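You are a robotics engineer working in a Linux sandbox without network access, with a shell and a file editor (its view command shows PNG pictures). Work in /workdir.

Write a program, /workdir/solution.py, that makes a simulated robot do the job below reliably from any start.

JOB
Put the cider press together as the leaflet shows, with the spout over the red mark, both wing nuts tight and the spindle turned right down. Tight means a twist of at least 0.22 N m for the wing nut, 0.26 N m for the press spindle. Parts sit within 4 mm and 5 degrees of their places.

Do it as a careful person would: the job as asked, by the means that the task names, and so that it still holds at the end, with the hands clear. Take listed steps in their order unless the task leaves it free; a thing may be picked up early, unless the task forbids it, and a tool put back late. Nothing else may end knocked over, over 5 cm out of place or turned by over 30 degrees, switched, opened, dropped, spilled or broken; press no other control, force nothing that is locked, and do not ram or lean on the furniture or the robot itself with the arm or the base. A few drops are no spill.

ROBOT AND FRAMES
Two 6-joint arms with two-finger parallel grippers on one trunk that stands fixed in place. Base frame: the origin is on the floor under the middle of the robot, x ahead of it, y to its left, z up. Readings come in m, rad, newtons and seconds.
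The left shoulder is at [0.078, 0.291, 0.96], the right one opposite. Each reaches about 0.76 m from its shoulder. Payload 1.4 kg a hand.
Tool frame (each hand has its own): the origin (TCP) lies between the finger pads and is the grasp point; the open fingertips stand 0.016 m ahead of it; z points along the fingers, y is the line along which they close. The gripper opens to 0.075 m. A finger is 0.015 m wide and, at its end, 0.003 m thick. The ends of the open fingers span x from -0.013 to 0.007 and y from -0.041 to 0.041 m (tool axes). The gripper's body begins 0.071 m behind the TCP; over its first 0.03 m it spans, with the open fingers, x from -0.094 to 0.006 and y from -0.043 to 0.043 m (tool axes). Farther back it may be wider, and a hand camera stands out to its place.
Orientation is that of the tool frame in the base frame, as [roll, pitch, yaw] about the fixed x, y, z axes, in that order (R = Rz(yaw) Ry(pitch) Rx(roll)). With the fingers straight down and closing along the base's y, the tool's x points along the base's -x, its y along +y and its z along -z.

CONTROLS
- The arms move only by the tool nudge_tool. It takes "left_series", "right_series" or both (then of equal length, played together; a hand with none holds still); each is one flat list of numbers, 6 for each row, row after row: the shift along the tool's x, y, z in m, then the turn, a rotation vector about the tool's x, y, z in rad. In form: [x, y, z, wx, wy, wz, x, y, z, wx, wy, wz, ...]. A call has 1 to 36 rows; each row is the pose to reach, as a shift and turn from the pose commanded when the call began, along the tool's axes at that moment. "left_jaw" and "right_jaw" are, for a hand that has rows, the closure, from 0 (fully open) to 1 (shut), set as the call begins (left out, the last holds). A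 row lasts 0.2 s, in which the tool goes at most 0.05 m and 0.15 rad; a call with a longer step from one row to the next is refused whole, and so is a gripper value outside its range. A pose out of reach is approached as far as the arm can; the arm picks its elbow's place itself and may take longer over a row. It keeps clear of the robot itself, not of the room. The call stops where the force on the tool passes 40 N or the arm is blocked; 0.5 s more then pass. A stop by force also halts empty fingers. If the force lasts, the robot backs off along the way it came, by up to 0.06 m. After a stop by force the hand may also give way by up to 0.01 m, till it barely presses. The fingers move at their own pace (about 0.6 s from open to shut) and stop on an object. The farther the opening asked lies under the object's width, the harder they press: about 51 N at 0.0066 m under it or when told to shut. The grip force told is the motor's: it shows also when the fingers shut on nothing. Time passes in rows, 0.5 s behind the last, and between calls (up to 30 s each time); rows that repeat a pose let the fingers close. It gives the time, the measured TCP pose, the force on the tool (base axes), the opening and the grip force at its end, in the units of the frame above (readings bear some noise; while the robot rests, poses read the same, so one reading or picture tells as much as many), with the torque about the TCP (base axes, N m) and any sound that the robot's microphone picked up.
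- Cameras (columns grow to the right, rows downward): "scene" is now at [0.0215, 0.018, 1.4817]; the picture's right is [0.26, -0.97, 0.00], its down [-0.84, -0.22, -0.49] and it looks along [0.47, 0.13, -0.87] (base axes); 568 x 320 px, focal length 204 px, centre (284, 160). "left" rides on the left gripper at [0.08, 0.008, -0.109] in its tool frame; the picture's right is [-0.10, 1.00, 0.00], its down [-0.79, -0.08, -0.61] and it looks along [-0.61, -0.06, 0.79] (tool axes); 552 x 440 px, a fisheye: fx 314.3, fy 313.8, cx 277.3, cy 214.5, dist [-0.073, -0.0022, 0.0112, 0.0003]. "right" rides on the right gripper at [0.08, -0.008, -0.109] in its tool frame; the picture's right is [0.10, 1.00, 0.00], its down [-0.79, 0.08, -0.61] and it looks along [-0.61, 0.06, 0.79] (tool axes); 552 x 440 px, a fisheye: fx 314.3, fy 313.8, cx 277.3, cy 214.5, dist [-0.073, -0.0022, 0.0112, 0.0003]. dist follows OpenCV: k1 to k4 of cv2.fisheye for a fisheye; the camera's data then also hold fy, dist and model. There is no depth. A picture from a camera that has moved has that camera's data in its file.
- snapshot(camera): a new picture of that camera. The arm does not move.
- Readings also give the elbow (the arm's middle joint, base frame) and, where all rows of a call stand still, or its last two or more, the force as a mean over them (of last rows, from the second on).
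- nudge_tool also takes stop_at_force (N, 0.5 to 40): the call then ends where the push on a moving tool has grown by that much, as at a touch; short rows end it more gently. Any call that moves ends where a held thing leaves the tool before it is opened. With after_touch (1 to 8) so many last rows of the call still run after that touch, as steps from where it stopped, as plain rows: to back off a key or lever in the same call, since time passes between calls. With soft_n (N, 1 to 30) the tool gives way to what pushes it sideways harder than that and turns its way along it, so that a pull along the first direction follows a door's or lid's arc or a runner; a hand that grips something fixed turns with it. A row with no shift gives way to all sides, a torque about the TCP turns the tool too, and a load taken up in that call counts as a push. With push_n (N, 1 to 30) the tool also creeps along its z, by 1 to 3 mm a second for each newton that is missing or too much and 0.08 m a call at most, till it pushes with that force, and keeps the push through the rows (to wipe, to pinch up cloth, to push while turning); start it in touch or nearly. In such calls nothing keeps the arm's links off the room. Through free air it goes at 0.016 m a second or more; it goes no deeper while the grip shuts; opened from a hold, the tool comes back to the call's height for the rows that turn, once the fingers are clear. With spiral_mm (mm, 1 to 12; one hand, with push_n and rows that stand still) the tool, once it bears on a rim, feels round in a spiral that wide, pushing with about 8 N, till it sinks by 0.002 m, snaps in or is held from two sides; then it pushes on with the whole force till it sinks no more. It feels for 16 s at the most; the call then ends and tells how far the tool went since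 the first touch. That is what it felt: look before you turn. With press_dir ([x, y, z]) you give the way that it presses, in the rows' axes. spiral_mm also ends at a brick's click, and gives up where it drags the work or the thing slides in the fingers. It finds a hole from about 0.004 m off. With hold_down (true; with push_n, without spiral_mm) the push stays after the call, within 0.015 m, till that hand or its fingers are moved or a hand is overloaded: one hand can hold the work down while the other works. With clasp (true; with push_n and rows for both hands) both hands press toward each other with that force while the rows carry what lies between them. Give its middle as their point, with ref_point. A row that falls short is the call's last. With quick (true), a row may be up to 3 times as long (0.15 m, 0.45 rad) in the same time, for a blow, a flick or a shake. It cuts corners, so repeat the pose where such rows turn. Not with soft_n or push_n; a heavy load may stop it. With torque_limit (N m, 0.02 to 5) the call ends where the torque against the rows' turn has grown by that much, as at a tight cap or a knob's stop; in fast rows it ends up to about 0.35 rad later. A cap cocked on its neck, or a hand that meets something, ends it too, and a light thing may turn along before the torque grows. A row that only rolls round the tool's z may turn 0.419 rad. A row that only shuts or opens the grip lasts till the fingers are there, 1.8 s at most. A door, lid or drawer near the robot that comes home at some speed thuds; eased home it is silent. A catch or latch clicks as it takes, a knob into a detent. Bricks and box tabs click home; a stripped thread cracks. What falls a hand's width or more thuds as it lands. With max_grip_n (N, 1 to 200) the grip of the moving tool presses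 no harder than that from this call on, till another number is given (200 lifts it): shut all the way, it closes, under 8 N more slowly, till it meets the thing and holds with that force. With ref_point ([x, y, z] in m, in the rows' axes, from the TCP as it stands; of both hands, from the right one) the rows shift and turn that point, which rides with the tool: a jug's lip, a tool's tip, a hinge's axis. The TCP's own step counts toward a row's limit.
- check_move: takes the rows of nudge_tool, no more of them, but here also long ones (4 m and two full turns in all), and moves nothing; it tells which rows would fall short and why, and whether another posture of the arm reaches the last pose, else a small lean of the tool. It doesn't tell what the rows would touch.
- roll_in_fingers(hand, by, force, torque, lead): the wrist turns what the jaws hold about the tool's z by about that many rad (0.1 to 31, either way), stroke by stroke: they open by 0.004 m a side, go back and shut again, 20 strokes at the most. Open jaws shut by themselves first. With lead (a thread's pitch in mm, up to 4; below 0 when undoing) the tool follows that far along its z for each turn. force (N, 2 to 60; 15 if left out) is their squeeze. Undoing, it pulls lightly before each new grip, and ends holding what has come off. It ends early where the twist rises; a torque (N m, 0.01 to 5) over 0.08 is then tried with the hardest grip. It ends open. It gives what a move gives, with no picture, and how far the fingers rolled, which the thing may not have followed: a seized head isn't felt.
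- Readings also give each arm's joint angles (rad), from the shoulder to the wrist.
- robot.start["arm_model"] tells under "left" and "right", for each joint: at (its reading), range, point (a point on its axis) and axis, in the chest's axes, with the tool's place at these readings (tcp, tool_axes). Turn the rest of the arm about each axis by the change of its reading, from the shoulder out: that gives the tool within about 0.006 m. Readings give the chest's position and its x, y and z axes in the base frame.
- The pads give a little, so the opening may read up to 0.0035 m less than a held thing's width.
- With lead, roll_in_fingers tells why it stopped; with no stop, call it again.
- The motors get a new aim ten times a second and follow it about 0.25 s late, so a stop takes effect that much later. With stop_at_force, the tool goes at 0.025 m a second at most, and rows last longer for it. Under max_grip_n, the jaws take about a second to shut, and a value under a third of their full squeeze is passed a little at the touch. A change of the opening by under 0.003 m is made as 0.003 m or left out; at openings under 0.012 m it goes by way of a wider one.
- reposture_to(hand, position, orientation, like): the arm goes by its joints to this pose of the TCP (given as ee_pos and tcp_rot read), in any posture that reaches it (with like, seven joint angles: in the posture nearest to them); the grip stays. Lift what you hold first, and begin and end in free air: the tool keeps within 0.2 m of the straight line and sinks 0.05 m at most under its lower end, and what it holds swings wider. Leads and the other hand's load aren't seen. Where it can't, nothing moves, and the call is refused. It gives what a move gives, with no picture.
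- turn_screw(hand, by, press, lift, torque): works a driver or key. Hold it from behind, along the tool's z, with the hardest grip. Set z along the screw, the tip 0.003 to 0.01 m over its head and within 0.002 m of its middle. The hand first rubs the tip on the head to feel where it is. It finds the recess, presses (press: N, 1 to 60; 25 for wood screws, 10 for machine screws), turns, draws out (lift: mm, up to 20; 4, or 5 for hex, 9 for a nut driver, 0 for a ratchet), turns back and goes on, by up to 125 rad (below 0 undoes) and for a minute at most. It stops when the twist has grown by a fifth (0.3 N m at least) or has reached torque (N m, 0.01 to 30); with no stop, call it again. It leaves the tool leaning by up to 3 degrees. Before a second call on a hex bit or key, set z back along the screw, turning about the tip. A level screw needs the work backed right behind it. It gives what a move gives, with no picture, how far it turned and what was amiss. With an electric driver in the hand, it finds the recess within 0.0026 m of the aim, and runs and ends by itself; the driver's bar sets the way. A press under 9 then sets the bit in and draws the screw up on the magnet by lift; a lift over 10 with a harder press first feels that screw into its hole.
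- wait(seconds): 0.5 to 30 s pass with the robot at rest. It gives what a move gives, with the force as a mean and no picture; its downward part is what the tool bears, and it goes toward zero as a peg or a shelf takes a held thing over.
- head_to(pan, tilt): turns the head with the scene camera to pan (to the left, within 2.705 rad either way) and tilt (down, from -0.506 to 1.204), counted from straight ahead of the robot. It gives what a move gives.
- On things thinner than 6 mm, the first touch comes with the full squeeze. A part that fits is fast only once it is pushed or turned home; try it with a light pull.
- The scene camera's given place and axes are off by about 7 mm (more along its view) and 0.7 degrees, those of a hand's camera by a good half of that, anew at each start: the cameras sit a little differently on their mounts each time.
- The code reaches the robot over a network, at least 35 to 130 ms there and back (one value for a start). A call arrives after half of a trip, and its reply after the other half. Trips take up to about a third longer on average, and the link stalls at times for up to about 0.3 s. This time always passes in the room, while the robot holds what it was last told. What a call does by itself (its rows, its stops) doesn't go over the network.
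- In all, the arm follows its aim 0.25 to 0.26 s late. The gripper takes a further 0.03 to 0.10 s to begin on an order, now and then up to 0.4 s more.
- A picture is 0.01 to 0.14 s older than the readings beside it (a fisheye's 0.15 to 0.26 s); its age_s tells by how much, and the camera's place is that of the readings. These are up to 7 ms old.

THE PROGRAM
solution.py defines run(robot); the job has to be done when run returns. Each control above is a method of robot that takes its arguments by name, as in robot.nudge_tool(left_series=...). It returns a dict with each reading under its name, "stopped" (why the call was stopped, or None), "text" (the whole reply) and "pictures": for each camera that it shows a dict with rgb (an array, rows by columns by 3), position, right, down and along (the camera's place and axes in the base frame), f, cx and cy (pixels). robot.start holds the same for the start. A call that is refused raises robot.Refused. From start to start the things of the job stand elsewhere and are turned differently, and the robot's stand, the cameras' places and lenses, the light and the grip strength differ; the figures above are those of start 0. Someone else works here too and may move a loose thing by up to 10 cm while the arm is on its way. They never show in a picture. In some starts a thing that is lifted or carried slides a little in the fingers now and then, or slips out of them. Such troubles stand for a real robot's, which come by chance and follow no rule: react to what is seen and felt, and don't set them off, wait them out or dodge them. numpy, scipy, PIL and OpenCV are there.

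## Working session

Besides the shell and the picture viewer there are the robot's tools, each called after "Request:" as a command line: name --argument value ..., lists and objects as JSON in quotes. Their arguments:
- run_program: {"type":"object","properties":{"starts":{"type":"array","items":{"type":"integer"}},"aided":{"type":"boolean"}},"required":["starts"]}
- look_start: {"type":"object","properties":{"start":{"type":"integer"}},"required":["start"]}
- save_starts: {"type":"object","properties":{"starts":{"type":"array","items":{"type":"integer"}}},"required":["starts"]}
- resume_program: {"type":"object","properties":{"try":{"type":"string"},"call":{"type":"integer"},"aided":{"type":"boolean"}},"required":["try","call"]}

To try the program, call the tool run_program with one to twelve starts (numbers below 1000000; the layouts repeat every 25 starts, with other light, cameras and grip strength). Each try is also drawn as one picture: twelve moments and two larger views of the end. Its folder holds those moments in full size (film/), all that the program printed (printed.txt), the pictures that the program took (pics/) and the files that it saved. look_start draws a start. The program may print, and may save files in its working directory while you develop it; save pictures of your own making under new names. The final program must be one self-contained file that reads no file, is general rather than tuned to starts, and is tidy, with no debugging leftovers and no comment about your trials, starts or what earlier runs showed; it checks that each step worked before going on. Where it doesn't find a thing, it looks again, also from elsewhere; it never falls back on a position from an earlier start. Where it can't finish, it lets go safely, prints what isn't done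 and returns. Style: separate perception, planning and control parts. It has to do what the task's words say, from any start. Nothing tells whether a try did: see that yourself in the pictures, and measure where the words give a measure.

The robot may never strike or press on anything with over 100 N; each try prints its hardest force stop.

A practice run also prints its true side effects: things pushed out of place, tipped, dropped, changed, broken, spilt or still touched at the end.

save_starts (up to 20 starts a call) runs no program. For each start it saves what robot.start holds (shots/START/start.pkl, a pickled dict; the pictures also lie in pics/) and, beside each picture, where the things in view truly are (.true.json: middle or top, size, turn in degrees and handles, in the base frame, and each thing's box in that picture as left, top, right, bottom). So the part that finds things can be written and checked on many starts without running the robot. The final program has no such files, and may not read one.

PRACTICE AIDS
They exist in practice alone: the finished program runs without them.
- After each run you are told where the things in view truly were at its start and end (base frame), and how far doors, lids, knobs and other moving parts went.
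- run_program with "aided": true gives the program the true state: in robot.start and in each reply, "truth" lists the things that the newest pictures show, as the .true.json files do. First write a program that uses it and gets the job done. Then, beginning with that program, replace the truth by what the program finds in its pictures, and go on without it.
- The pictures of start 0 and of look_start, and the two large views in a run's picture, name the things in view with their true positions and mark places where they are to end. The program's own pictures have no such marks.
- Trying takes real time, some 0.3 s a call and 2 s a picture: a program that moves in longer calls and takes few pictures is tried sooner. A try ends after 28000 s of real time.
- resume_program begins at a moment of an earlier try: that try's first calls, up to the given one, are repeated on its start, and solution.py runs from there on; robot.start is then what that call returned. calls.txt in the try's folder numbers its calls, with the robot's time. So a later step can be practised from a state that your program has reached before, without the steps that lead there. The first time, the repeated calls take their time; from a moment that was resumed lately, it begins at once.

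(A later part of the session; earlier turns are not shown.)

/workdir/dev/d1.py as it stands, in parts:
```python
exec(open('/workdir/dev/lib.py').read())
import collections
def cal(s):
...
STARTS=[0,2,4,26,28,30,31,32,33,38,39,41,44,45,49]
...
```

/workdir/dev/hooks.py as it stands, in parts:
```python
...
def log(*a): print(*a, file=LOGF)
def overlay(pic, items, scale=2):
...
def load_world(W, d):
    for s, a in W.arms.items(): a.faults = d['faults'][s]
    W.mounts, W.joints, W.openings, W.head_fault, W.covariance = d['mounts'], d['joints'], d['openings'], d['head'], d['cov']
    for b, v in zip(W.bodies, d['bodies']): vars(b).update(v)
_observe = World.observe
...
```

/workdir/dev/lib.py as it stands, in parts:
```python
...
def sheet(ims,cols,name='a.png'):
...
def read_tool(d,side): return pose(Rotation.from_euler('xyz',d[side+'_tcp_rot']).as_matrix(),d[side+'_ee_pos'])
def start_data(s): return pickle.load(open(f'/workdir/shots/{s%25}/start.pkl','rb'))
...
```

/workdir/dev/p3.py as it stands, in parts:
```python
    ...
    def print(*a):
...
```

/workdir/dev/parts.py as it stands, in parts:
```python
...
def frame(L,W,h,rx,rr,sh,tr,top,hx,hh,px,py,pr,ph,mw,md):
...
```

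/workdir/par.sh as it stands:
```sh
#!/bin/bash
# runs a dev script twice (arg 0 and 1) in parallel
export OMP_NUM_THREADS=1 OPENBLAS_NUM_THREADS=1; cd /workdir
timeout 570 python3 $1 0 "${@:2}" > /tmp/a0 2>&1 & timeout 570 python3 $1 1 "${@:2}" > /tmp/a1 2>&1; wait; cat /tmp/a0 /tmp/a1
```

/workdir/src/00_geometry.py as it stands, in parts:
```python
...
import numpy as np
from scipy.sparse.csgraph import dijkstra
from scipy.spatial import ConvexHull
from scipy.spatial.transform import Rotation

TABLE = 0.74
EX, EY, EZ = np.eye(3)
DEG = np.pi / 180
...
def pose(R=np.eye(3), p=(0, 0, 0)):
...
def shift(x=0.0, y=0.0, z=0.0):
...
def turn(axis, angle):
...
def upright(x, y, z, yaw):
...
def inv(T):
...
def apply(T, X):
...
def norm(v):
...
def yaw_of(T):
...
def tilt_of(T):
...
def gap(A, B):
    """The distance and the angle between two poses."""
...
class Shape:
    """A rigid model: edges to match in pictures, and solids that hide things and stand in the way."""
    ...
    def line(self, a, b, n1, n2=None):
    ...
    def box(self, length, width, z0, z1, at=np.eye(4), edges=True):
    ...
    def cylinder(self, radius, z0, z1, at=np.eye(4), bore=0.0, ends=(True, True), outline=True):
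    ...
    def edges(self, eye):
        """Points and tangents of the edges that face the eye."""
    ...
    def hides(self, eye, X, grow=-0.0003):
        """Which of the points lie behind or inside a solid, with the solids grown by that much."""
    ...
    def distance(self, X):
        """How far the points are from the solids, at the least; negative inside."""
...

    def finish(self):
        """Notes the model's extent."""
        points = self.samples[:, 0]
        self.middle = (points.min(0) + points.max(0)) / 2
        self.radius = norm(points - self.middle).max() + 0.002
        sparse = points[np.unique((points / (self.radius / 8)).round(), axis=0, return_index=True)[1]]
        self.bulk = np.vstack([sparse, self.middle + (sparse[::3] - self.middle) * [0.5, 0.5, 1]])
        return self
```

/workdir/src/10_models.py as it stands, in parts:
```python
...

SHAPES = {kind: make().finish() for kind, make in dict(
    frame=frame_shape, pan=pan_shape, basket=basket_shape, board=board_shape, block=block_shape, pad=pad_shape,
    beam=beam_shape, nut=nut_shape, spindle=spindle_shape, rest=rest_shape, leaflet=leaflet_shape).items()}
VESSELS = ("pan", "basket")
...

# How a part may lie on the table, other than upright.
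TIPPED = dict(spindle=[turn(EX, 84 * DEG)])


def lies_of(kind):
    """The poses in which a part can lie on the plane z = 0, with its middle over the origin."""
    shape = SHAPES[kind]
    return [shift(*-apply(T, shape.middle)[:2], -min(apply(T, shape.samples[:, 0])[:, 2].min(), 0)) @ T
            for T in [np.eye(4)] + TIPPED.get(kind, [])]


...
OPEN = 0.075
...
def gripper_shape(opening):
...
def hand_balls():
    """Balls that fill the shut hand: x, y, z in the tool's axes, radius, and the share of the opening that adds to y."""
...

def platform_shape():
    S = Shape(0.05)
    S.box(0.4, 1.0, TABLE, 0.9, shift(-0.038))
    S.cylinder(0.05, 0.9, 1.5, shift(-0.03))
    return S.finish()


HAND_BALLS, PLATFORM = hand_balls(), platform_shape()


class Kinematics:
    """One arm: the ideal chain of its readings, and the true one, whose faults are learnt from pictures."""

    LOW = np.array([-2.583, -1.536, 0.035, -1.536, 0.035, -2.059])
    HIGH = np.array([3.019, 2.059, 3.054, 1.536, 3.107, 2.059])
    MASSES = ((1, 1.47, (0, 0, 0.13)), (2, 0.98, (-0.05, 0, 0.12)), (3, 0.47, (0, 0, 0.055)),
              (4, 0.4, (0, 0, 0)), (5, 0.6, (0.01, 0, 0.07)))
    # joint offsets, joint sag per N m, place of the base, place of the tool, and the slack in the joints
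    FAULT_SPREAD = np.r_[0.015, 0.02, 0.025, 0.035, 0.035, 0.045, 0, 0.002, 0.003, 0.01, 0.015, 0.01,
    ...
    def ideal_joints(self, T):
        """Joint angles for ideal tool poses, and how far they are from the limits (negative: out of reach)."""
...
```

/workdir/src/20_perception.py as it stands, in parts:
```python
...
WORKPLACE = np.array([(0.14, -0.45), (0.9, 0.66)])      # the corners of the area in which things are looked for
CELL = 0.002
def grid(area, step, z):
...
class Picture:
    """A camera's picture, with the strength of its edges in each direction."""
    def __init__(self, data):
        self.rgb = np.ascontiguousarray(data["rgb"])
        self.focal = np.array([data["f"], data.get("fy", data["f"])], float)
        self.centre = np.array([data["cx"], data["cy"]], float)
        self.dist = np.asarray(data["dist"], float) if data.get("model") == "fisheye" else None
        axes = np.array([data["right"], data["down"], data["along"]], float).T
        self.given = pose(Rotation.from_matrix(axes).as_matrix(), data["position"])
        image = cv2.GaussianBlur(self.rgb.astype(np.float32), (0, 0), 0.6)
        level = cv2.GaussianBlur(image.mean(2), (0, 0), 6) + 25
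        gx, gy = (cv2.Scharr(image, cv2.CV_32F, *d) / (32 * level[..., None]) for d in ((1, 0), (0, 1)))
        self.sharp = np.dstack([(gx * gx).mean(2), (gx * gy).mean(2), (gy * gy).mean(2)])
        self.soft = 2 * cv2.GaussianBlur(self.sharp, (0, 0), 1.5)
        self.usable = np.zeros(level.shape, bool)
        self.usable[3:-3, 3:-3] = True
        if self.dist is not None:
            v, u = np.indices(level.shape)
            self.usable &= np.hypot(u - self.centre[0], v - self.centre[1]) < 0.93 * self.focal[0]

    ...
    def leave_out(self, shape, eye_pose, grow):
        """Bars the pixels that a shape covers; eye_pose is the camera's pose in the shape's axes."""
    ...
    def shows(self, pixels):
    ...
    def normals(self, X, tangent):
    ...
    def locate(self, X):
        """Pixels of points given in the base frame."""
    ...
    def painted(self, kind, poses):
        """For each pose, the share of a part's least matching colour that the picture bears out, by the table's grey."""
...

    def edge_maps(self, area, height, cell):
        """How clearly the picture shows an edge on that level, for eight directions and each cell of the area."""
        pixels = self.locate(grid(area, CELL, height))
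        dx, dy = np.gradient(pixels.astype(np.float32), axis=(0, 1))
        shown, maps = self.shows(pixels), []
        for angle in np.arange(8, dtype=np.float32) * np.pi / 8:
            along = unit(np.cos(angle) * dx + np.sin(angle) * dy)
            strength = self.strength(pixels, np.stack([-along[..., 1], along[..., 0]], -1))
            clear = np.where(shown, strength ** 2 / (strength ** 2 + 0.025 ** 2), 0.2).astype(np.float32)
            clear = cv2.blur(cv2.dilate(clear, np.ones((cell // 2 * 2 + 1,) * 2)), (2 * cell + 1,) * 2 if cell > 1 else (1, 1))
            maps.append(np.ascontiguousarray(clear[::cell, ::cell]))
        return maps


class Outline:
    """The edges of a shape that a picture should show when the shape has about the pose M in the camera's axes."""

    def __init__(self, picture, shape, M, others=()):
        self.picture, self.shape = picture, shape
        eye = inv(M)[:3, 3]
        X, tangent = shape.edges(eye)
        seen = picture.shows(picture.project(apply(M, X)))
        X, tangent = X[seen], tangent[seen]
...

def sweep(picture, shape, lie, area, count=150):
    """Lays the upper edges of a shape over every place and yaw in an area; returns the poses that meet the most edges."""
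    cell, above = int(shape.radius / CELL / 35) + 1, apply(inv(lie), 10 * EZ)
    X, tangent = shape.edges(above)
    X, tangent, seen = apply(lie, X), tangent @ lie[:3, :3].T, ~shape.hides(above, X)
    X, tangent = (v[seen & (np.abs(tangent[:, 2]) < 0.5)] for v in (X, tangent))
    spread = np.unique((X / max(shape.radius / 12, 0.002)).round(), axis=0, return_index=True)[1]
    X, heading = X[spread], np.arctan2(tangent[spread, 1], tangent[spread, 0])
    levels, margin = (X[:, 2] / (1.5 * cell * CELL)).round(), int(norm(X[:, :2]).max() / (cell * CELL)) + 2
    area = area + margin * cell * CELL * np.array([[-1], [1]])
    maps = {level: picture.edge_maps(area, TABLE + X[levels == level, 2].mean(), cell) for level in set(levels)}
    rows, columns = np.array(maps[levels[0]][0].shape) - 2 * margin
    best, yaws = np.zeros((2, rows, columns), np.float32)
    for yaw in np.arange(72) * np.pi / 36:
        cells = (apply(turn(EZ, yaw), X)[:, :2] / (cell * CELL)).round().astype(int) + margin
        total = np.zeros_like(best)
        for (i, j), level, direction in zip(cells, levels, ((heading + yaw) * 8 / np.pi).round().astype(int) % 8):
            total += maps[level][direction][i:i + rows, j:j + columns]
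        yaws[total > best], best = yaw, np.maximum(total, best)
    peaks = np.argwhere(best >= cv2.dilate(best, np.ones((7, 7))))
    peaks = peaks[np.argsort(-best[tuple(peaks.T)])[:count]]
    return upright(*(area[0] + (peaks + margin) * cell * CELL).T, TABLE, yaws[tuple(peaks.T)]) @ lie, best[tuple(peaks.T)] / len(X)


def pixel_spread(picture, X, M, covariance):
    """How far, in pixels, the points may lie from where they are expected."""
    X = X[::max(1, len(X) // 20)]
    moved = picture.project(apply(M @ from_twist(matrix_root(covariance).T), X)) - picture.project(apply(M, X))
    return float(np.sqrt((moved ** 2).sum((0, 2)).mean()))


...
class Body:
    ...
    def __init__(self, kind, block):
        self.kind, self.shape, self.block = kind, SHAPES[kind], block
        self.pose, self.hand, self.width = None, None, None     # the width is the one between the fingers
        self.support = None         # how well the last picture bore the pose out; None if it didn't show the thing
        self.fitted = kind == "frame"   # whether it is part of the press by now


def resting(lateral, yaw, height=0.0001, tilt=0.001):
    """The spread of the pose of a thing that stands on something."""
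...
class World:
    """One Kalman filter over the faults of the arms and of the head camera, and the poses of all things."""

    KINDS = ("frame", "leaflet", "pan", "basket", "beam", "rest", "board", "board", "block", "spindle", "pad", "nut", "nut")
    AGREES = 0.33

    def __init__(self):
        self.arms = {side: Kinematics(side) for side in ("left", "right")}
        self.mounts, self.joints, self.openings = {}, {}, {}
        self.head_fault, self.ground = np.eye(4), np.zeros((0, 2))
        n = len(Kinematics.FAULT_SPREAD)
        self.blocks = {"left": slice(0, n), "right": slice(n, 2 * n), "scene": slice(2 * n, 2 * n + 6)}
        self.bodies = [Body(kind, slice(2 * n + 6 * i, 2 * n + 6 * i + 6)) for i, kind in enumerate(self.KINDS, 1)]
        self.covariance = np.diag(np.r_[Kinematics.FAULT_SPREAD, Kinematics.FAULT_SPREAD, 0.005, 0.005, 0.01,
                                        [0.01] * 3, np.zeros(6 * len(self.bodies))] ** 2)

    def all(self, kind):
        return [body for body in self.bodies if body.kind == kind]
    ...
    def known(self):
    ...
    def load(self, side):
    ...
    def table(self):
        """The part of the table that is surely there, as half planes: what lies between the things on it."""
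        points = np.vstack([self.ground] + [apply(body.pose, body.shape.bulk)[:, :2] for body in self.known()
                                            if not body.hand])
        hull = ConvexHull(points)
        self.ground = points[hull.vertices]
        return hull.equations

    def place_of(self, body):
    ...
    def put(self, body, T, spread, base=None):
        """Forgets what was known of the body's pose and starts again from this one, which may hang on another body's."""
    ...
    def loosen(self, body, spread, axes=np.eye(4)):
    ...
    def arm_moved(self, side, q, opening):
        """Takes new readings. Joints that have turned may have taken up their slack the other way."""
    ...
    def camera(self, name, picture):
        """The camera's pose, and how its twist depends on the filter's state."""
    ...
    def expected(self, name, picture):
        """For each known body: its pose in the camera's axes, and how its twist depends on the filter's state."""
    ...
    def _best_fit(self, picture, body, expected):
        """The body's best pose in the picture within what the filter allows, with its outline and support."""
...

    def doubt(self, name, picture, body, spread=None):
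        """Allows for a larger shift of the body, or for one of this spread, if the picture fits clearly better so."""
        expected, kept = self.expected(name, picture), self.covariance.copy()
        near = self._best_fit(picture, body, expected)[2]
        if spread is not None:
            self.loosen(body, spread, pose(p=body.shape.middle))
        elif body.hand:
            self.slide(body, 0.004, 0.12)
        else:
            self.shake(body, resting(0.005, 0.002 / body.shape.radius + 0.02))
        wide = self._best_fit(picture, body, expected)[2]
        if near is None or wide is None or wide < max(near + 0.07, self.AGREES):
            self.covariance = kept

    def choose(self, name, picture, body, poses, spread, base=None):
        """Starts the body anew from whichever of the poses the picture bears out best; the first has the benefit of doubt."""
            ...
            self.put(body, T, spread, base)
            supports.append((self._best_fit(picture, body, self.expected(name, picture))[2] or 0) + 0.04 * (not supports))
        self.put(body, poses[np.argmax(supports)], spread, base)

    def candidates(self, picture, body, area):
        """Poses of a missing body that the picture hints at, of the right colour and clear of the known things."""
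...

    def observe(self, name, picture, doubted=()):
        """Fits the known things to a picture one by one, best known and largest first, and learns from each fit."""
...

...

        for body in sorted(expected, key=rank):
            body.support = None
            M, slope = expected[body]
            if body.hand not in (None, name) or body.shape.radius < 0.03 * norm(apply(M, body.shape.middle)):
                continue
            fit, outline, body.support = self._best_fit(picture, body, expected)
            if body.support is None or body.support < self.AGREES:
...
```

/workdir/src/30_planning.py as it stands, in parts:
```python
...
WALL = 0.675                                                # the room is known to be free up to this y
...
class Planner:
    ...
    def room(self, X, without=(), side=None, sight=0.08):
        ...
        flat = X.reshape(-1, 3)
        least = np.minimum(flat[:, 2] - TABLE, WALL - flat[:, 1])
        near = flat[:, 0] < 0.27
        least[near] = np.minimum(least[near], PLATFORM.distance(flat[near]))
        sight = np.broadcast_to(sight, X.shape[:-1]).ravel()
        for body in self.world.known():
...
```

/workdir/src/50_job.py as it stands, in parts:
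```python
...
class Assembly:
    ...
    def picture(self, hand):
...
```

```bash
cd /workdir && python3 - <<'E'
p='src/10_models.py'; s=open(p).read()
s=s.replace('''# How a part may lie on the table, other than upright.
TIPPED = dict(spindle=[turn(EX, 84 * DEG)])


def lies_of(kind):
    """The poses in which a part can lie on the plane z = 0, with its middle over the origin."""
    shape = SHAPES[kind]
    return [shift(*-apply(T, shape.middle)[:2], -min(apply(T, shape.samples[:, 0])[:, 2].min(), 0)) @ T
            for T in [np.eye(4)] + TIPPED.get(kind, [])]
''','''# The share of its edges that a picture shows of a part that is clearly there.
CLEARLY = dict(frame=0.52, pan=0.42, basket=0.48, board=0.57, block=0.62, pad=0.58, beam=0.6, nut=0.42, spindle=0.42,
               rest=0.62, leaflet=0.6)

# How a part may lie on the table, other than upright.
TIPPED = dict(spindle=[turn(EX, 84 * DEG)])


def lies_of(kind):
    """The poses in which a part can lie on the plane z = 0, with its middle over the origin."""
    shape = SHAPES[kind]
    return [shift(*-apply(T, shape.middle)[:2], -min(apply(T, shape.samples[:, 0])[:, 2].min(), 0)) @ T
            for T in [np.eye(4)] + TIPPED.get(kind, [])]
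''')
s=s.replace("S.cylinder(0.05, 0.9, 1.5, shift(-0.03))","S.cylinder(0.05, 0.9, 1.35, shift(-0.03))")
open(p,'w').write(s)

p='src/00_geometry.py'; s=open(p).read()
s=s.replace("from scipy.sparse.csgraph import dijkstra\nfrom scipy.spatial import ConvexHull\n","from scipy.spatial import ConvexHull, cKDTree\n")
s=s.replace('''    def finish(self):''','''    def apart(self, T):
        """How far the model's edges get from all its edges when it is moved so; a symmetry counts for nothing."""
        return cKDTree(self.samples[:, 0]).query(apply(T, self.samples[:, 0]))[0].max()

    def finish(self):''')
open(p,'w').write(s)

p='src/20_perception.py'; s=open(p).read()
a=s.index('    def edge_maps('); b=s.index('class Outline:')
s=s[:a]+'''    def covers(self, area):
        """The corners of that part of an area which the picture shows from near enough; None if there is none."""
        X = grid(area, 0.01, TABLE)
        X = X[self.shows(self.locate(X)) & (norm(X - self.pose[:3, 3]) < (0.65 if self.dist is not None else 2))]
        return np.array([X[:, :2].min(0), X[:, :2].max(0)]) if len(X) > 10 else None

    def edge_maps(self, area, height, cell):
        """How clearly, from 0 to 255, the picture shows a level edge at that height: a map for each of eight directions."""
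        key = area.tobytes(), height, cell
        if key not in self.maps:
            pixels = self.locate(grid(area, CELL, height)).astype(np.float32)
            dx, dy = np.gradient(pixels, axis=(0, 1))
            shown, self.maps[key] = self.shows(pixels), []
            for angle in np.arange(8, dtype=np.float32) * np.pi / 8:
                along = np.cos(angle) * dx + np.sin(angle) * dy
                strength = self.strength(pixels, along[..., ::-1] * np.float32([-1, 1]) / (cv2.magnitude(*cv2.split(along))[..., None] + 1e-9))
                clear = np.where(shown, 255 * strength ** 2 / (strength ** 2 + 0.025 ** 2), 50).astype(np.uint8)
                clear = cv2.blur(cv2.dilate(clear, np.ones((cell // 2 * 2 + 1,) * 2)), (2 * cell - 1,) * 2)
                self.maps[key].append(clear[::cell, ::cell].astype(np.uint16))
        return self.maps[key]


'''+s[b:]
s=s.replace('''        self.usable = np.zeros(level.shape, bool)
''','''        self.pose, self.maps = self.given, {}
        self.usable = np.zeros(level.shape, bool)
''')
a=s.index('def sweep('); b=s.index('def pixel_spread(')
s=s[:a]+'''def sweep(picture, shape, lie, area, count=150):
    """Lays the upper edges of a shape over every place and yaw in an area. Returns the best poses and their scores."""
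    cell, above = int(shape.radius / CELL / 35) + 1, apply(inv(lie), 10 * EZ)
    X, tangent = shape.edges(above)
    X, tangent, seen = apply(lie, X), tangent @ lie[:3, :3].T, ~shape.hides(above, X)
    X, tangent = (v[seen & (np.abs(tangent[:, 2]) < 0.5)] for v in (X, tangent))
    few = np.unique((X / max(shape.radius / 10, CELL)).round(), axis=0, return_index=True)[1][:250]
    X, heading, step, margin = X[few], np.arctan2(tangent[few, 1], tangent[few, 0]), cell * CELL, 36
    area = area + margin * step * np.array([[-1], [1]])
    maps = [picture.edge_maps(area, TABLE + 2 * step * round(z / (2 * step)), cell) for z in X[:, 2]]
    rows, columns = np.array(maps[0][0].shape) - 2 * margin
    best, yaws = np.zeros((2, rows, columns), np.uint16)
    for yaw in range(0, 360, 5):
        cells = (apply(turn(EZ, yaw * DEG), X)[:, :2] / step).round().astype(int) + margin
        total = np.zeros_like(best)
        for (i, j), level, direction in zip(cells, maps, ((heading / DEG + yaw) / 22.5).round().astype(int) % 8):
            total += level[direction][i:i + rows, j:j + columns]
        yaws[total > best], best = yaw, np.maximum(total, best)
    peaks = np.argwhere(best >= cv2.dilate(best, np.ones((7, 7))))
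    peaks = tuple(peaks[np.argsort(-1.0 * best[tuple(peaks.T)])[:count]].T)
    x, y = area[0][:, None] + (np.array(peaks) + margin) * step
    return upright(x, y, TABLE, yaws[peaks] * DEG) @ lie, best[peaks] / 255 / len(X)


'''+s[b:]
s=s.replace('''        self.fitted = kind == "frame"   # whether it is part of the press by now
''','''        self.fitted = kind == "frame"   # whether it is part of the press by now
        self.sure = False           # whether it has been found from two places
''')
s=s.replace('''        wide = self._best_fit(picture, body, expected)[2]
        if near is None or wide is None or wide < max(near + 0.07, self.AGREES):''','''        wide = self._best_fit(picture, body, expected)[2]
        lead = dict(pad=0.15, spindle=0.15, nut=0.1).get(body.kind, 0.02) if body.hand else 0.07
        if near is None or wide is None or wide < max(near + lead, self.AGREES):''')
a=s.index('    def candidates('); b=s.index('    def observe(')
s=s[:a]+s[b:]
s=s.replace('''    def observe(self, name, picture, doubted=()):''','''    def observe(self, name, picture, doubted=(), only=None):''')
s=s.replace("for body in sorted(expected, key=rank):","for body in only or sorted(expected, key=rank):")
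s+='''

class Finder:
    """Finds the things whose places aren't known."""

    def __init__(self, world):
        self.world = world
        self.riders = {}        # the fitted parts of a frame that is being looked for, with their poses on it

    def forget(self, body):
        if body.kind == "frame" and body.pose is not None:
            self.riders = {other: inv(body.pose) @ other.pose for other in self.world.known() if other.fitted}
            for other in self.riders:
                other.pose = None
        body.pose, body.sure, body.fitted = None, False, body.kind == "frame"

    def guess(self, body, T):
        """Starts the body from a rough pose. What is tipped may have rolled, and the spindle may stand in its rest."""
        tipped = tilt_of(T) > 0.1
        spread = resting(0.002 + 0.015 * body.shape.radius, min(0.15, 0.008 / body.shape.radius), 0.0003, 0.002)
        self.world.put(body, T, np.zeros(6))
        self.world.loosen(body, spread, inv(T) @ pose(p=apply(T, body.shape.middle)))
        self.world.loosen(body, [0, 0, 0.004 * (body.kind == "spindle" and not tipped), 0.02 * tipped, 0, 0.15 * tipped])
        for other, ride in self.riders.items() if body.kind == "frame" else ():
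            if other is not body:
                self.world.put(other, T @ ride, resting(0.001, 0.03), body)

    def view(self, picture, body, poses):
        """For each pose: whether the picture would show the body well, clear of the known things, and their overlap."""
        X, eye = apply(poses, body.shape.bulk).reshape(-1, 3), picture.pose[:3, 3]
        hidden, inside, overlap = np.zeros((3, len(X)), bool)
        for other in self.world.known():
            if other is not body and not (other.fitted and body.fitted):
                local, e = (apply(inv(self.world.place_of(other)), v) for v in (X, eye))
                hidden |= other.shape.hides(e, local)
                inside |= other.shape.distance(local) < -0.002 - 0.02 * ((body.kind, other.kind) == ("spindle", "rest"))
                overlap |= other.shape.hides(e, 2 * local - e, 0.004) & (other.kind != "rest")
        shown, hidden, inside, overlap = (v.reshape(len(poses), len(body.shape.bulk)).mean(1) for v in (
            picture.shows(picture.locate(X)), hidden, inside, overlap))
        size = picture.focal[0] * body.shape.radius / norm(poses[:, :3, 3] - eye)
        return (shown > 0.8) & (hidden < 0.4) & (inside < 0.1) & (size > 13.5), overlap

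    def detect(self, name, picture, body, area):
        """Starts the body from the pose in which the picture shows it clearly, if there is one in the area."""
        poses, scores = map(np.concatenate, zip(*(sweep(picture, body.shape, lie, area) for lie in lies_of(body.kind))))
        turns = dict(frame=2, pan=4).get(body.kind, 1)
        poses = (poses[np.argsort(-scores), None] @ turn(EZ, np.arange(turns) * 2 * np.pi / turns)).reshape(-1, 4, 4)
        poses = poses[picture.painted(body.kind, poses) > 0.45]
        good, overlap = self.view(picture, body, poses)
        best, most = None, 0
        for i in sorted(np.flatnonzero(good), key=lambda i: overlap[i] > 0.5)[:8]:
            self.guess(body, poses[i])
            outline, support = self.world.try_fit(name, picture, body)
            merit = support - 0.25 * overlap[i] * (body.shape.radius < 0.06)
            if merit > CLEARLY[body.kind] and (merit - 0.3) * np.sqrt(len(outline)) > most:
                best, most = poses[i], (merit - 0.3) * np.sqrt(len(outline))
        self.forget(body)
        if best is not None:
            self.guess(body, best)
            self.world.observe(name, picture, only=[body])
        return best is not None

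    def confirm(self, name, picture, body):
        """Finds the body afresh. If it is where it was seen before, it is sure."""
        world = self.world
        before, kept = body.pose, world.snapshot()
        area = picture.covers(apply(before, body.shape.middle)[:2] + np.array([[-0.03], [0.03]]))
        if area is None or not self.view(picture, body, before[None])[0][0]:
            return
        self.forget(body)
        if self.detect(name, picture, body, area) and body.shape.apart(inv(before) @ body.pose) < 0.01:
            world.return_to(kept)
            body.sure = True

    def search(self, name, picture):
        """Learns from the known things in a picture, checks the unsure ones, and looks for the missing ones."""
        world = self.world
        world.observe(name, picture)
        area = picture.covers(WORKPLACE)
        picture.leave_out(PLATFORM, picture.pose, 0.005)
        for body in world.bodies if area is not None and world.calibrated(name, picture) else ():
            if body.pose is not None and not body.sure and name != "scene":
                self.confirm(name, picture, body)
            if body.pose is None and not body.sure:
                body.sure = self.detect(name, picture, body, area) and body.kind == "leaflet"
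'''
s=s.replace('''    def doubt(self, name, picture, body, spread=None):''','''    def try_fit(self, name, picture, body):
        """The outline and the support of the body's best pose in the picture; nothing is learnt from it."""
        _, outline, support = self._best_fit(picture, body, self.expected(name, picture))
        return outline, support or 0.0

    def calibrated(self, name, picture):
        """Whether it is known well enough where the camera looks."""
        slope = self.camera(name, picture)[1][3:]
        return np.trace(slope @ self.covariance @ slope.T) < 0.025 ** 2

    def snapshot(self):
        return (self.covariance.copy(), self.head_fault, [arm.faults for arm in self.arms.values()],
                [body.pose for body in self.bodies])

    def return_to(self, snapshot):
        self.covariance, self.head_fault, faults, poses = snapshot
        for arm, arm_faults in zip(self.arms.values(), faults):
            arm.faults = arm_faults
        for body, T in zip(self.bodies, poses):
            body.pose = T

    def doubt(self, name, picture, body, spread=None):''')
s=s.replace("supports.append((self._best_fit(picture, body, self.expected(name, picture))[2] or 0) + 0.04 * (not supports))","supports.append(self.try_fit(name, picture, body)[1] + 0.04 * (not supports))")
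open(p,'w').write(s)
E
cat > dev/d6.py <<'E'
"""survey from stored pictures, no truth"""
exec(open('/workdir/dev/d1.py').read())
S0=start_data(0); nominal={k:inv(read_tool(S0,k))@Picture(S0['pictures'][k]).given for k in ('left','right')}
for s in ([int(a) for a in sys.argv[2:]] or STARTS)[int(sys.argv[1])::2]:
    r=glob.glob(f'/workdir/runs/00[78]_start{s}')[0]; L=pickle.load(open(r+'/log.pkl','rb')); t=time.time()
    truth,_,mounts,_=pickle.load(open(f'/workdir/cache/cal{s}.pkl','rb')); W=World(); F=Finder(W); W.mounts=mounts; hist=[]
    for i in [3,9,15,14,10,11,8,4,5,7]:
        c=L[i][0]; p=Picture(L[i][1])
        if c!='scene':
            W.arm_moved(c,W.arms[c].ideal_joints(p.given@inv(nominal[c]))[0],OPEN); p.leave_out(gripper_shape(OPEN),W.mounts[c],0.0015)
        F.search(c,p)
        def code(b):
            if b.pose is None: return '.'
            e=min(b.shape.apart(inv(T)@b.pose) for k,T in truth if k==b.kind); ch=b.kind[0].upper() if b.sure else b.kind[0]
            return ch if e<0.022 else '!' if b.sure else '?'
        hist.append(''.join(map(code,W.bodies))+'' )
        if all(b.sure for b in W.bodies): break
    print(s,*hist,f'{time.time()-t:.0f}s',[round(1e3*min(b.shape.apart(inv(T)@b.pose) for k,T in truth if k==b.kind)) for b in W.known()],flush=True)
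E
./par.sh dev/d6.py 0 2 4 26 28 30
```

```text
0 f.p?b.b...... F.?bBrBbbs... F.p?BrBBBs.nn F.?!BRBBBSpNn F.p!BRBBBSpNN F.p!BRBBBSPNN F.p!BRBBBSPNN F.PBBRBBBSPNN F.PBBRBBBSPNN FLPBBRBBBSPNN 59s [18, 12, 20, 22, 16, 20, 15, 16, 17, 19, 16, 16, 15]
4 fLpbbrbb.s... FLPbBRBB.s.n. FLPbBRBBbs.nn FLPBBRBBBspNN FLPBBRBBBsPNN FLPBBRBBBSPNN 40s [9, 5, 8, 8, 7, 7, 5, 5, 6, 8, 5, 6, 5]
28 fLpbbrbb.?... FLPbBRbB...n. FLPbBRbB..pNn FLPBBRBB..pNN FLPBBRBBb.PNN FLPBBRBBbsPNN FLPBBRBBBsPNN FLPBBRBBBsPNN FLPBBRBBBSPNN 56s [9, 13, 9, 8, 7, 8, 8, 7, 9, 9, 6, 6, 6]
2 fLpbb........ fLpbb...b.... fLpbbrb.B.pnn FLPbBRBbB.pnN FLPbBRBBB.PNN FLPbBRBBB?PNN FLPbBRBBBsPNN FLPbBRBBBsPNN FLPbBRBBBSPNN FLPBBRBBBSPNN 61s [11, 19, 11, 12, 12, 12, 17, 15, 7, 13, 10, 9, 12]
26 f!?bb........ FL!bbrbbb.... FL!bBrB.B..n. FL!BBRB.BspN. FL!BBRBbBspNn FL!BBRBbBsPNn FL!BBRBbBsPNn FL!BBRBBBsPNn FLPBBRBBBSPNn FL!BBRBBBSPNn 55s [19, 19, 22, 18, 19, 18, 19, 17, 19, 19, 18, 18, 18]
30 fLpbb........ FL?bb.b.b..?. FLpbBrb.B.pnn FLpbBRBbBspN. FLpbBRBBBspNn FLpbBRBBB.PNn FLPbBRBBBsPNn FLPbBRBBBsPNn FLPbBRBBBSPNn FLPBBRBBBSPNn 63s [2, 6, 2, 3, 2, 2, 2, 2, 3, 4, 2, 2, 2]
```

```bash
cd /workdir && python3 - <<'E'
s=open('dev/d6.py').read()
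s=s.replace("""            e=min(b.shape.apart(inv(T)@b.pose) for k,T in truth if k==b.kind); ch""","""            e=err(b); ch""").replace("e<0.022","e<0.012")
s=s.replace("        def code(b):","""        def err(b): return min(b.shape.apart(inv(T)@truth_frame@inv(W['frame'].pose)@b.pose) for k,T in truth if k==b.kind) if b.kind!='frame' else max(0,gap(b.pose,truth_frame)[1]/10)
        truth_frame=[T for k,T in truth if k=='frame'][0]
        if i in (3,9,15) and W['frame'].pose is not None: offs.append((W['frame'].pose-truth_frame)[:2,3]*1e3)
        def code(b):""").replace("hist=[]","hist=[]; offs=[]")
s=s.replace("[round(1e3*min(b.shape.apart(inv(T)@b.pose) for k,T in truth if k==b.kind)) for b in W.known()]","*[round(1e3*err(b)) for b in W.known()],*np.round(offs+[(W['frame'].pose-truth_frame)[:2,3]*1e3]).astype(int)")
open('dev/d6.py','w').write(s)
E
./par.sh dev/d6.py
```

```text
0 f.pbb.b...... F.?bBrBbbs... F.pbBrBBB?.nn F.pBBRBBB!pNn F.pBBRBBBSpNN F.pBBRBBBSPNN F.pBBRBBBSPNN F.PBBRBBBSPNN F.PBBRBBBSPNN F!PBBRBBBSPNN 58s 0 12 3 4 2 2 2 2 2 4 2 2 2 [-12  13] [-12  12] [-12  13] [-11  13]
4 fLpbbrbb.s... FLPbBRBB.s.n. FLPbBRBBbs.nn FLPBBRBBBspNN FLPBBRBBBsPNN FLPBBRBBBSPNN 40s 1 8 4 3 3 3 4 3 4 7 4 5 4 [-3  6] [-3  5] [-3  5] [-4  6]
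28 fLpbbrbb.?... FLPbBRbB...n. FLPbBRbB..pNn FLPBBRBB..pNN FLPBBRBBb.PNN FLPBBRBBb?PNN FLPBBRBBBsPNN FLPBBRBBBsPNN FLPBBRBBBSPNN 52s 1 4 4 3 2 2 2 1 3 6 3 1 2 [ 2 -6] [ 2 -6] [ 2 -6] [ 2 -6]
31 fLpbb........ FLPbBrb.bs.n. FLPbBrBbBs.N. FLPbBRBBBSpNn FLPbBRBBBSpN. FLPbBRBBBSPNn FLPBBRBBBSPNn FLPBBRBBBSPNn FLPBBRBBBSPNn FLPBBRBBBSPNn 48s 0 7 2 2 3 1 3 2 3 1 2 2 3 [ 4 -3] [ 4 -4] [ 4 -4] [ 3 -4]
33 f.pbbrbbbs... F.?BBRbBBS... F.?BBRbBBS.n. F.?BBRBBBSpnn F.?BBRBBBSpNN F.?BBRBBBSPNN F.?BBRBBBSPNN F.pBBRBBBSPNN F.pBBRBBBSPNN F.pBBRBBBSPNN 51s 0 2 2 2 2 3 2 1 5 2 3 2 [1 1] [2 0] [2 1] [1 1]
39 fLpbbr....... FLPbBRb...pnn FLPbBRB.bsPNn FLPBBRB.BSPNN FLPBBRBbBSPNN FLPBBRBbBSPNN FLPBBRBbBSPNN FLPBBRBbBSPNN FLPBBRBbBSPNN FLPBBRBbBSPNN 46s 2 6 2 2 2 2 2 2 2 2 1 2 2 [ 7 14] [ 6 13] [ 5 13] [ 5 13]
44 fLpbb.b...... FLPbbrBb..... FLPbbRBbb.pnn FLPBbRBBBspNn FLPBbRBBBsPNN FLPBbRBBB.PNN FLPBBRBBB.PNN FLPBBRBBB.PNN FLPBBRBBB.PNN FLPBBRBBBsPNN 60s 0 6 3 8 2 2 1 2 1 7 1 2 2 [6 1] [6 1] [4 2] [3 1]
49 fLpbbrbb.s... FLpbBRbB.spnn FLpbBRbBb.PNN FLpbBRBBBsPNN FLpbBRBBBsPNN FLpbBRBBBsPNN FLpBBRBBBSPNN FLPBBRBBBSPNN 41s 0 4 4 3 2 2 3 4 2 3 3 2 2 [1 0] [1 1] [1 1] [1 1]
2 fLp?b........ fLp?b...b.... fLp?brb.B.pnn FLPbBRBbB.pnN FLPbBRBBB.PNN FLPbBRBBB?PNN FLPbBRBBBsPNN FLPbBRBBBsPNN FLPbBRBBBSPNN FLPBBRBBBSPNN 60s 2 4 3 10 2 2 2 2 1 1 1 2 2 [4 6] [4 6] [4 6] [4 7]
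26 fLpbb........ FLPbbrbbb.... FLPbBrB.B..n. FLPBBRB.BspN. FLPBBRBbBspNn FLPBBRBbBsPNn FLPBBRBbBsPNn FLPBBRBBBsPNn FLPBBRBBBSPNn FLPBBRBBBSPNn 54s 0 2 4 2 1 2 0 2 1 7 1 2 2 [19  8] [18  7] [18  7] [17  7]
30 fLpbb........ FL?bb.b.b..?. FL?bBrb.B.pnn FLpbBRBbB?pN. FLpbBRBBB?pNn FLpbBRBBB.PNn FLPbBRBBBsPNn FLPbBRBBBsPNn FLPbBRBBBSPNn FLPBBRBBBSPNn 66s 0 4 2 2 1 2 1 2 2 3 1 2 1 [5 0] [ 4 -1] [2 0] [ 1 -1]
32 fLpbb.b...... FLPBBrB....n. FLPBBrBbbs.Nn FLPBBRBBBSpNn FLPBBRBBBSpNN FLPBBRBBBSpNN FLPBBRBBBSpNN FLPBBRBBBSpNN FLPBBRBBBSpNN FLPBBRBBBSpNN 46s 1 3 2 2 2 1 1 1 1 1 1 3 1 [ 3 -3] [ 4 -2] [ 2 -1] [ 2 -1]
38 fLpbb........ FLPbBrbbbs... FLPbBrBBBS.n. FLPbBRBBBSpnn FLPbBRBBBSpNN FLPbBRBBBSPNN FLPbBRBBBSPNN FLPbBRBBBSPNN FLPBBRBBBSPNN 44s 1 3 4 5 2 2 3 3 4 6 3 4 4 [-7  7] [-9  7] [-9  7] [-9  7]
41 fLpbb.bb..... fLPbbrBB.s... fLPbbrBBbSpn. FLPbBrBBBSpnn FLPbBrBBBSPNN FLPbBRBBBSPNN FLPbBRBBBSPNN FLPbBRBBBSPNN FLPbBRBBBSPNN FLPBBRBBBSPNN 44s 2 5 2 2 2 1 2 1 2 3 2 3 3 [ 6 -9] [ 3 -9] [ 3 -9] [ 3 -9]
45 f.pb.rbbbs... F.PbbRBBBSpnn F.PbBRBBBSPNn F.PBBRBBBSPNn F.PBBRBBBSPNN F.PBBRBBBSPNN F.PBBRBBBSPNN F.PBBRBBBSPNN F.PBBRBBBSPNN F.PBBRBBBSPNN 47s 0 1 2 1 1 2 2 1 8 2 1 1 [11  1] [11  1] [11  1] [10  1]
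```

```bash
cd /workdir && cat > dev/d7.py <<'E'
exec(open('/workdir/dev/d1.py').read())
ims=[]
for s in (0,33,45,26):
    truth,pics=cal(s); p=pics[0]
    S=Shape(0.01); S.box(0.4,1.0,0.899,0.9,shift(-0.038)); S.finish()
    ims.append(overlay(p,[(S,inv(p.pose))]+[(SHAPES[k],inv(p.pose)@T) for k,T in truth if k=='leaflet'],1.5))
sheet(ims,2)
E
python3 dev/d7.py
```

```text
(no output)
```

View /workdir/view/a.png

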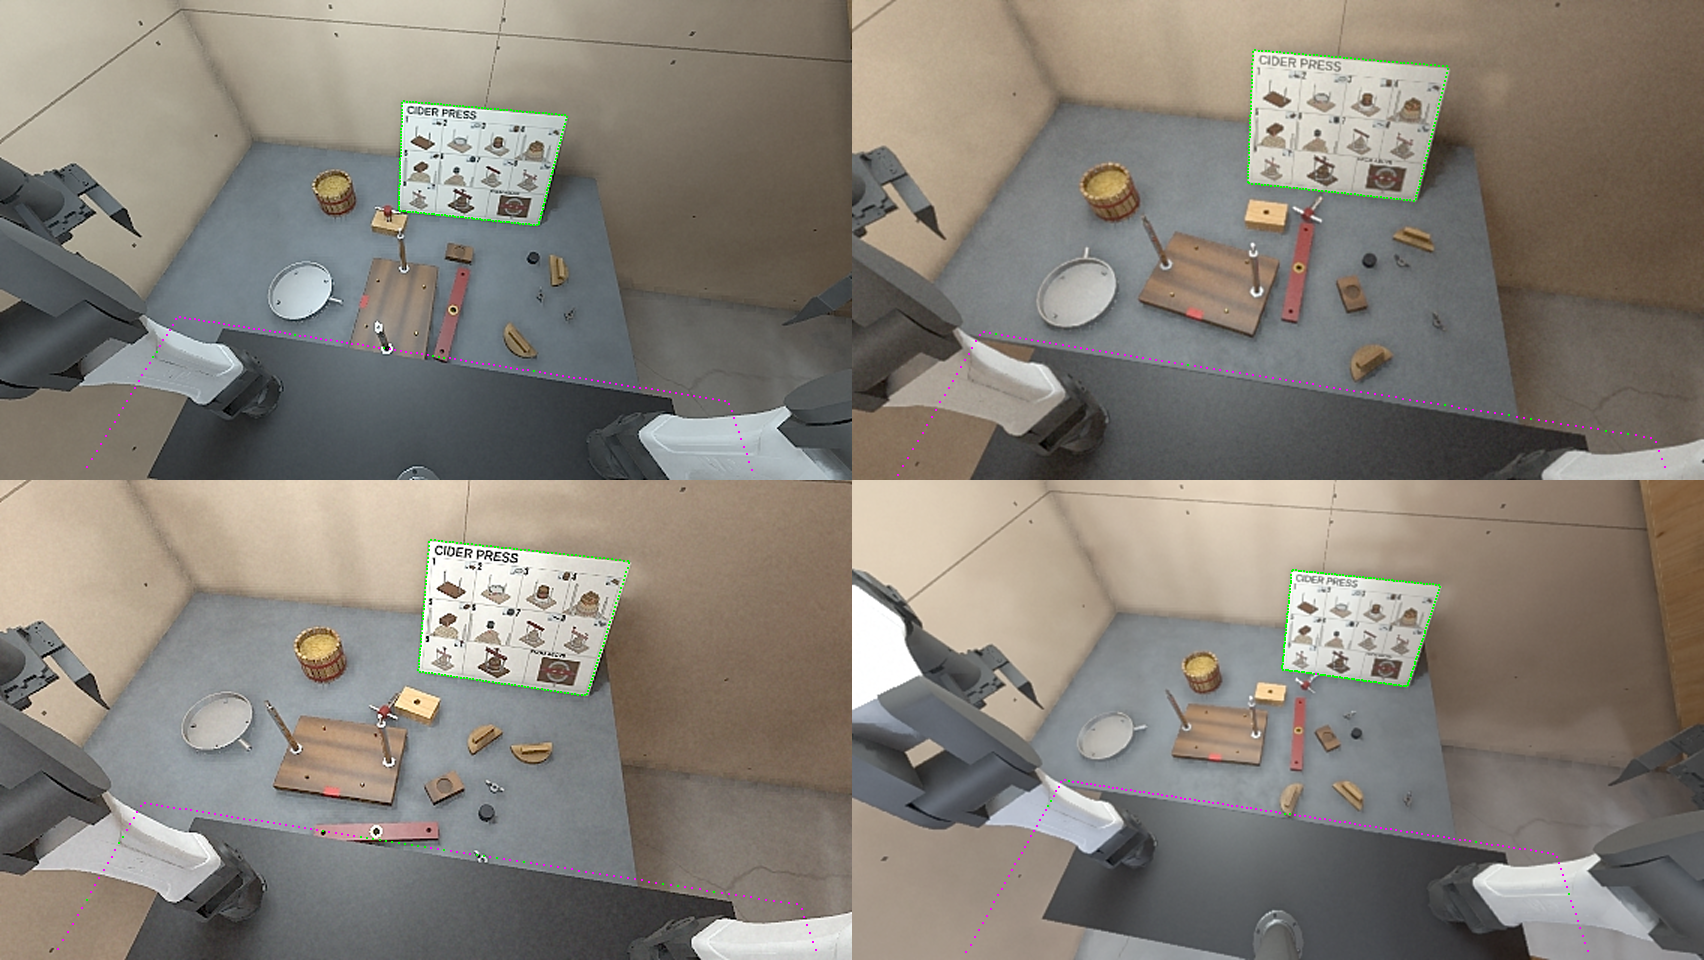

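```bash
cd /workdir && cat > dev/d7.py <<'E'
exec(open('/workdir/dev/d1.py').read())
P=[p for s in (0,4,28,33,45,26,38) for p in cal(s)[1]]
def sc(X,t,pics):
    tot=0
    for p in pics:
        px,n=p.normals(apply(inv(p.pose),X),t@p.pose[:3,:3]); s=p.strength(px[None],n[None])[0]*p.shows(px); tot+=(s/(s+0.05)).sum()
    return tot
y=np.linspace(-.38,.38,80); res=[]
for z in np.arange(0.86,0.94,0.005):
    res.append(max((sc(np.stack([x+0*y,y,z+0*y],1),np.tile(EY,(80,1)),P),x,z) for x in np.arange(0.13,0.18,0.001)))
print(np.array(res).T)
_,x0,z0=max(res); x=np.linspace(0.10,x0,10); S=[p for p in P if p.name=='scene']
for s in (-1,1): print(max((sc(np.stack([x,s*w+0*x,z0+0*x],1),np.tile(EX,(10,1)),S),w) for w in np.arange(0.35,0.45,0.001)))
for s in (0,33,45):
    truth,pics=cal(s); p=pics[0]; T=[T for k,T in truth if k=='leaflet'][0]
    Q,c=sweep(p,SHAPES['leaflet'],lies_of('leaflet')[0],p.covers(WORKPLACE)); print(T[:2,3],yaw_of(T)/DEG,np.c_[Q[:4,:2,3],yaw_of(Q[:4])/DEG,c[:4],p.painted('leaflet',Q[:4])].tolist().__repr__()[:0],np.c_[Q[:3,:2,3],yaw_of(Q[:3])/DEG,c[:3],p.painted('leaflet',Q[:3])].ravel())
E
python3 dev/d7.py
```

```text
[[677.912 609.917 535.948 429.561 413.439 413.887 409.643 407.934 407.887 407.031 406.723 406.574 404.841 404.422 402.58  400.137]
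 [  0.165   0.164   0.163   0.163   0.159   0.158   0.157   0.156   0.155   0.153   0.152   0.151   0.15    0.149   0.148   0.147]
 [  0.86    0.865   0.87    0.875   0.88    0.885   0.89    0.895   0.9     0.905   0.91    0.915   0.92    0.925   0.93    0.935]]
(np.float32(18.584019), np.float64(0.43300000000000005))
(np.float32(13.658562), np.float64(0.43200000000000005))
[ 0.606 -0.046] -89.00000000000001  [ 0.897 -0.043 95.     0.903  0.926  0.729 -0.074 90.     0.883  0.889  0.617  0.037 95.     0.774  0.778]
[ 0.668 -0.03 ] -89.00000000000001  [ 0.961 -0.026 90.     0.916  0.963  0.673 -0.05  90.     0.784  0.815  0.793 -0.026 90.     0.772  0.815]
[ 0.621 -0.086] -92.0  [ 0.913 -0.09  90.     0.925  0.889  0.745 -0.114 90.     0.825  0.889  0.745 -0.081 85.     0.812  0.815]
```

```bash
cd /workdir && python3 - <<'E'
s=open('dev/d7.py').read()
s=s.replace("np.arange(0.86,0.94,0.005)","np.arange(0.78,0.87,0.005)").replace("np.arange(0.13,0.18,0.001)","np.arange(0.15,0.20,0.001)").replace("np.arange(0.35,0.45,0.001)","np.arange(0.38,0.5,0.001)")
s=s[:s.index("print(T[:2,3]")]+"d,a=gap(Q,T); i=np.argsort(d+a)[:3]; print(i,d[i],a[i],c[i])\n"
open('dev/d7.py','w').write(s)
E
python3 dev/d7.py
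```

```text
[[630.234 621.822 611.355 599.318 585.929 571.032 557.915 539.388 577.497 664.99  737.481 779.932 803.357 811.174 796.581 752.267 677.912 609.917]
 [  0.19    0.19    0.19    0.19    0.19    0.19    0.19    0.19    0.165   0.166   0.166   0.166   0.166   0.166   0.166   0.166   0.165   0.164]
 [  0.78    0.785   0.79    0.795   0.8     0.805   0.81    0.815   0.82    0.825   0.83    0.835   0.84    0.845   0.85    0.855   0.86    0.865]]
(np.float32(18.628944), np.float64(0.44600000000000006))
(np.float32(15.344293), np.float64(0.44300000000000006))
[22 21 40] [0.415 0.423 0.443] [0.017 0.017 0.017] [0.661 0.67  0.584]
[35 34 42] [0.284 0.329 0.388] [0.07  0.07  0.017] [0.603 0.609 0.584]
[36 39 34] [0.19  0.402 0.407] [0.052 0.052 0.052] [0.631 0.623 0.634]
```

```bash
cd /workdir && python3 - <<'E'
p='src/10_models.py'; s=open(p).read()
a=s.index('def platform_shape'); b=s.index('class Kinematics')
s=s[:a]+'HAND_BALLS = hand_balls()\n\n\n'+s[b:]
s=s.replace('''SHAPES = {kind''','''def platform_shape():
    """The plate that carries the robot's arms, and its mast, in the base frame."""
    S = Shape(0.008)
    front, side, top = 0.166, 0.445, 0.845
    S.box(0.4, 2 * side, TABLE, top, shift(front - 0.2), edges=False)
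    S.cylinder(0.05, top, 1.35, shift(-0.03), ends=(False, False), outline=False)
    S.line((front, -side, top), (front, side, top), EZ)
    S.spacing = 0.002
    for s in (-1, 1):
        S.line((0.11, s * side, top), (front, s * side, top), EZ)
    return S


SHAPES = {kind''')
s=s.replace('''    beam=beam_shape, nut=nut_shape, spindle=spindle_shape, rest=rest_shape, leaflet=leaflet_shape).items()}''','''    beam=beam_shape, nut=nut_shape, spindle=spindle_shape, rest=rest_shape, leaflet=leaflet_shape,
    platform=platform_shape).items()}''')
open(p,'w').write(s)
p='src/20_perception.py'; s=open(p).read()
s=s.replace("TABLE + 2 * step * round(z / (2 * step))","TABLE + 2 * CELL * round(z / (2 * CELL))")
s=s.replace('''    KINDS = ("frame", "leaflet", "pan", "basket", "beam", "rest", "board", "board", "block", "spindle", "pad", "nut", "nut")''','''    KINDS = ("frame", "leaflet", "pan", "basket", "beam", "rest", "board", "board", "block", "spindle", "pad", "nut", "nut",
             "platform")''')
s=s.replace('''np.zeros(6 * len(self.bodies))] ** 2)
''','''np.zeros(6 * len(self.bodies))] ** 2)
        self["platform"].pose, self["platform"].sure = np.eye(4), True
''')
s=s.replace('''                                            if not body.hand])''','''                                            if not body.hand and body.kind != "platform"])''')
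s=s.replace('''            if body.hand not in (None, name) or body.shape.radius < 0.03 * norm(apply(M, body.shape.middle)):
                continue
''','''            small = body.shape.radius < 0.03 * norm(apply(M, body.shape.middle))
            if small or body.hand not in (None, name) or (body.kind == "platform" and name != "scene"):
                continue
''')
s=s.replace("        picture.leave_out(PLATFORM, picture.pose, 0.005)\n","")
open(p,'w').write(s)
p='src/30_planning.py'; s=open(p).read()
s=s.replace('''        least = np.minimum(flat[:, 2] - TABLE, WALL - flat[:, 1])
        near = flat[:, 0] < 0.27
        least[near] = np.minimum(least[near], PLATFORM.distance(flat[near]))
''','''        unseen = max([2 * body.shape.middle[2] for body in self.world.bodies if body.pose is None], default=0)
        least = np.minimum(flat[:, 2] - TABLE - unseen, WALL - flat[:, 1])
''')
open(p,'w').write(s)
s=open('dev/d6.py').read()
s=s.replace("map(code,W.bodies)","map(code,W.bodies[:-1])").replace("for b in W.known()]","for b in W.known()[:-1]]")
open('dev/d6.py','w').write(s)
s=open('dev/lib.py').read()
s=s.replace("d['head'], d['cov']\n","d['head'], np.pad(d['cov'], (0, len(W.covariance) - len(d['cov'])))\n")
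open('dev/lib.py','w').write(s)
s=open('dev/hooks.py').read()
s=s.replace("d['head'], d['cov']\n","d['head'], np.pad(d['cov'], (0, len(W.covariance) - len(d['cov'])))\n")
open('dev/hooks.py','w').write(s)
E
./par.sh dev/d6.py 0 33 45 26 39 41 38 28
```

```text
0 fLpbb.b...... FLPbBrBb.s... FLPbBrBBbs.nn FLPBBRBBBSpNn FLPBBRBBBSpNN FLPBBRBBBSPNN 39s 1 3 4 4 2 2 3 3 2 2 2 2 3 [0 2] [1 2] [0 2] [0 2]
45 fLpb.rbbbs... FLPbbRBBBSpnn FLPbBRBBBSPNn FLPBBRBBBSPNn FLPBBRBBBSPNN 30s 0 5 2 2 2 2 3 2 1 8 2 2 2 [2 2] [1 2] [1 2] [1 2]
39 fLpbbr....... FLPbBRb...pnn FLPbBRB.bsPNn FLPBBRB.BSPNN FLPBBRBbBSPNN FLPBBRBbBSPNN FLPBBRBbBSPNN FLPBBRBbBSPNN FLPBBRBbBSPNN FLPBBRBbBSPNN 46s 1 5 3 3 2 2 2 2 2 2 1 2 2 [1 3] [1 2] [1 2] [1 2]
38 f!pbb........ FLPbBrbbbs... FLPbBrBBBS.n. FLPbBRBBBSpnn FLPbBRBBBSpNN FLPbBRBBBSPNN FLPbBRBBBSPNN FLPbBRBBBSPNN FLPBBRBBBSPNN 46s 1 9 4 5 2 1 4 3 4 7 3 5 4 [3 3] [1 3] [1 3] [1 3]
33 fLpbbrbbbs... FL?BBRbBBS... FL?BBRbBBS.n. FL?BBRBBBSpnn FL?BBRBBBSpNN FL?BBRBBBSPNN FL?BBRBBBSPNN FLpBBRBBBSPNN FLpBBRBBBSPNN FLpBBRBBBSPNN 39s 1 5 2 2 2 2 3 2 1 8 2 3 2 [-3  2] [-3  1] [-3  2] [-3  2]
26 fLpbb........ FLPbbrbbb.... FLPbBrB.Bs.n. FLPBBRB.BSpN. FLPBBRBbBSpNn FLPBBRBbBSPNn FLPBBRBbBSPNn FLPBBRBBBSPNn FLPBBRBBBSPNn FLPBBRBBBSPNn 48s 1 4 5 2 1 1 1 2 1 10 1 4 2 [-1  3] [-1  2] [-1  2] [-1  2]
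41 fLpbb.bb..... fLPbbrBB.s... fLPbbrBBbSpn. FLPbBRBBBSpnn FLPbBRBBBSPNN FLPbBRBBBSPNN FLPbBRBBBSPNN FLPbBRBBBSPNN FLPbBRBBBSPNN FLPBBRBBBSPNN 48s 1 4 2 3 2 1 2 1 2 4 2 3 3 [3 2] [2 1] [2 1] [2 1]
28 fLpbbrbb.?... FLPbBRbB...nn FLPbBRbB..p.N FLPBBRBB..pnN FLPBBRBBb.PNN FLPBBRBBb?PNN FLPBBRBBBsPNN FLPBBRBBBsPNN FLPBBRBBBsPNN FLPBBRBBBSPNN 59s 0 4 5 3 1 2 2 1 3 10 2 2 1 [-2  3] [-2  2] [-2  2] [-2  2]
```

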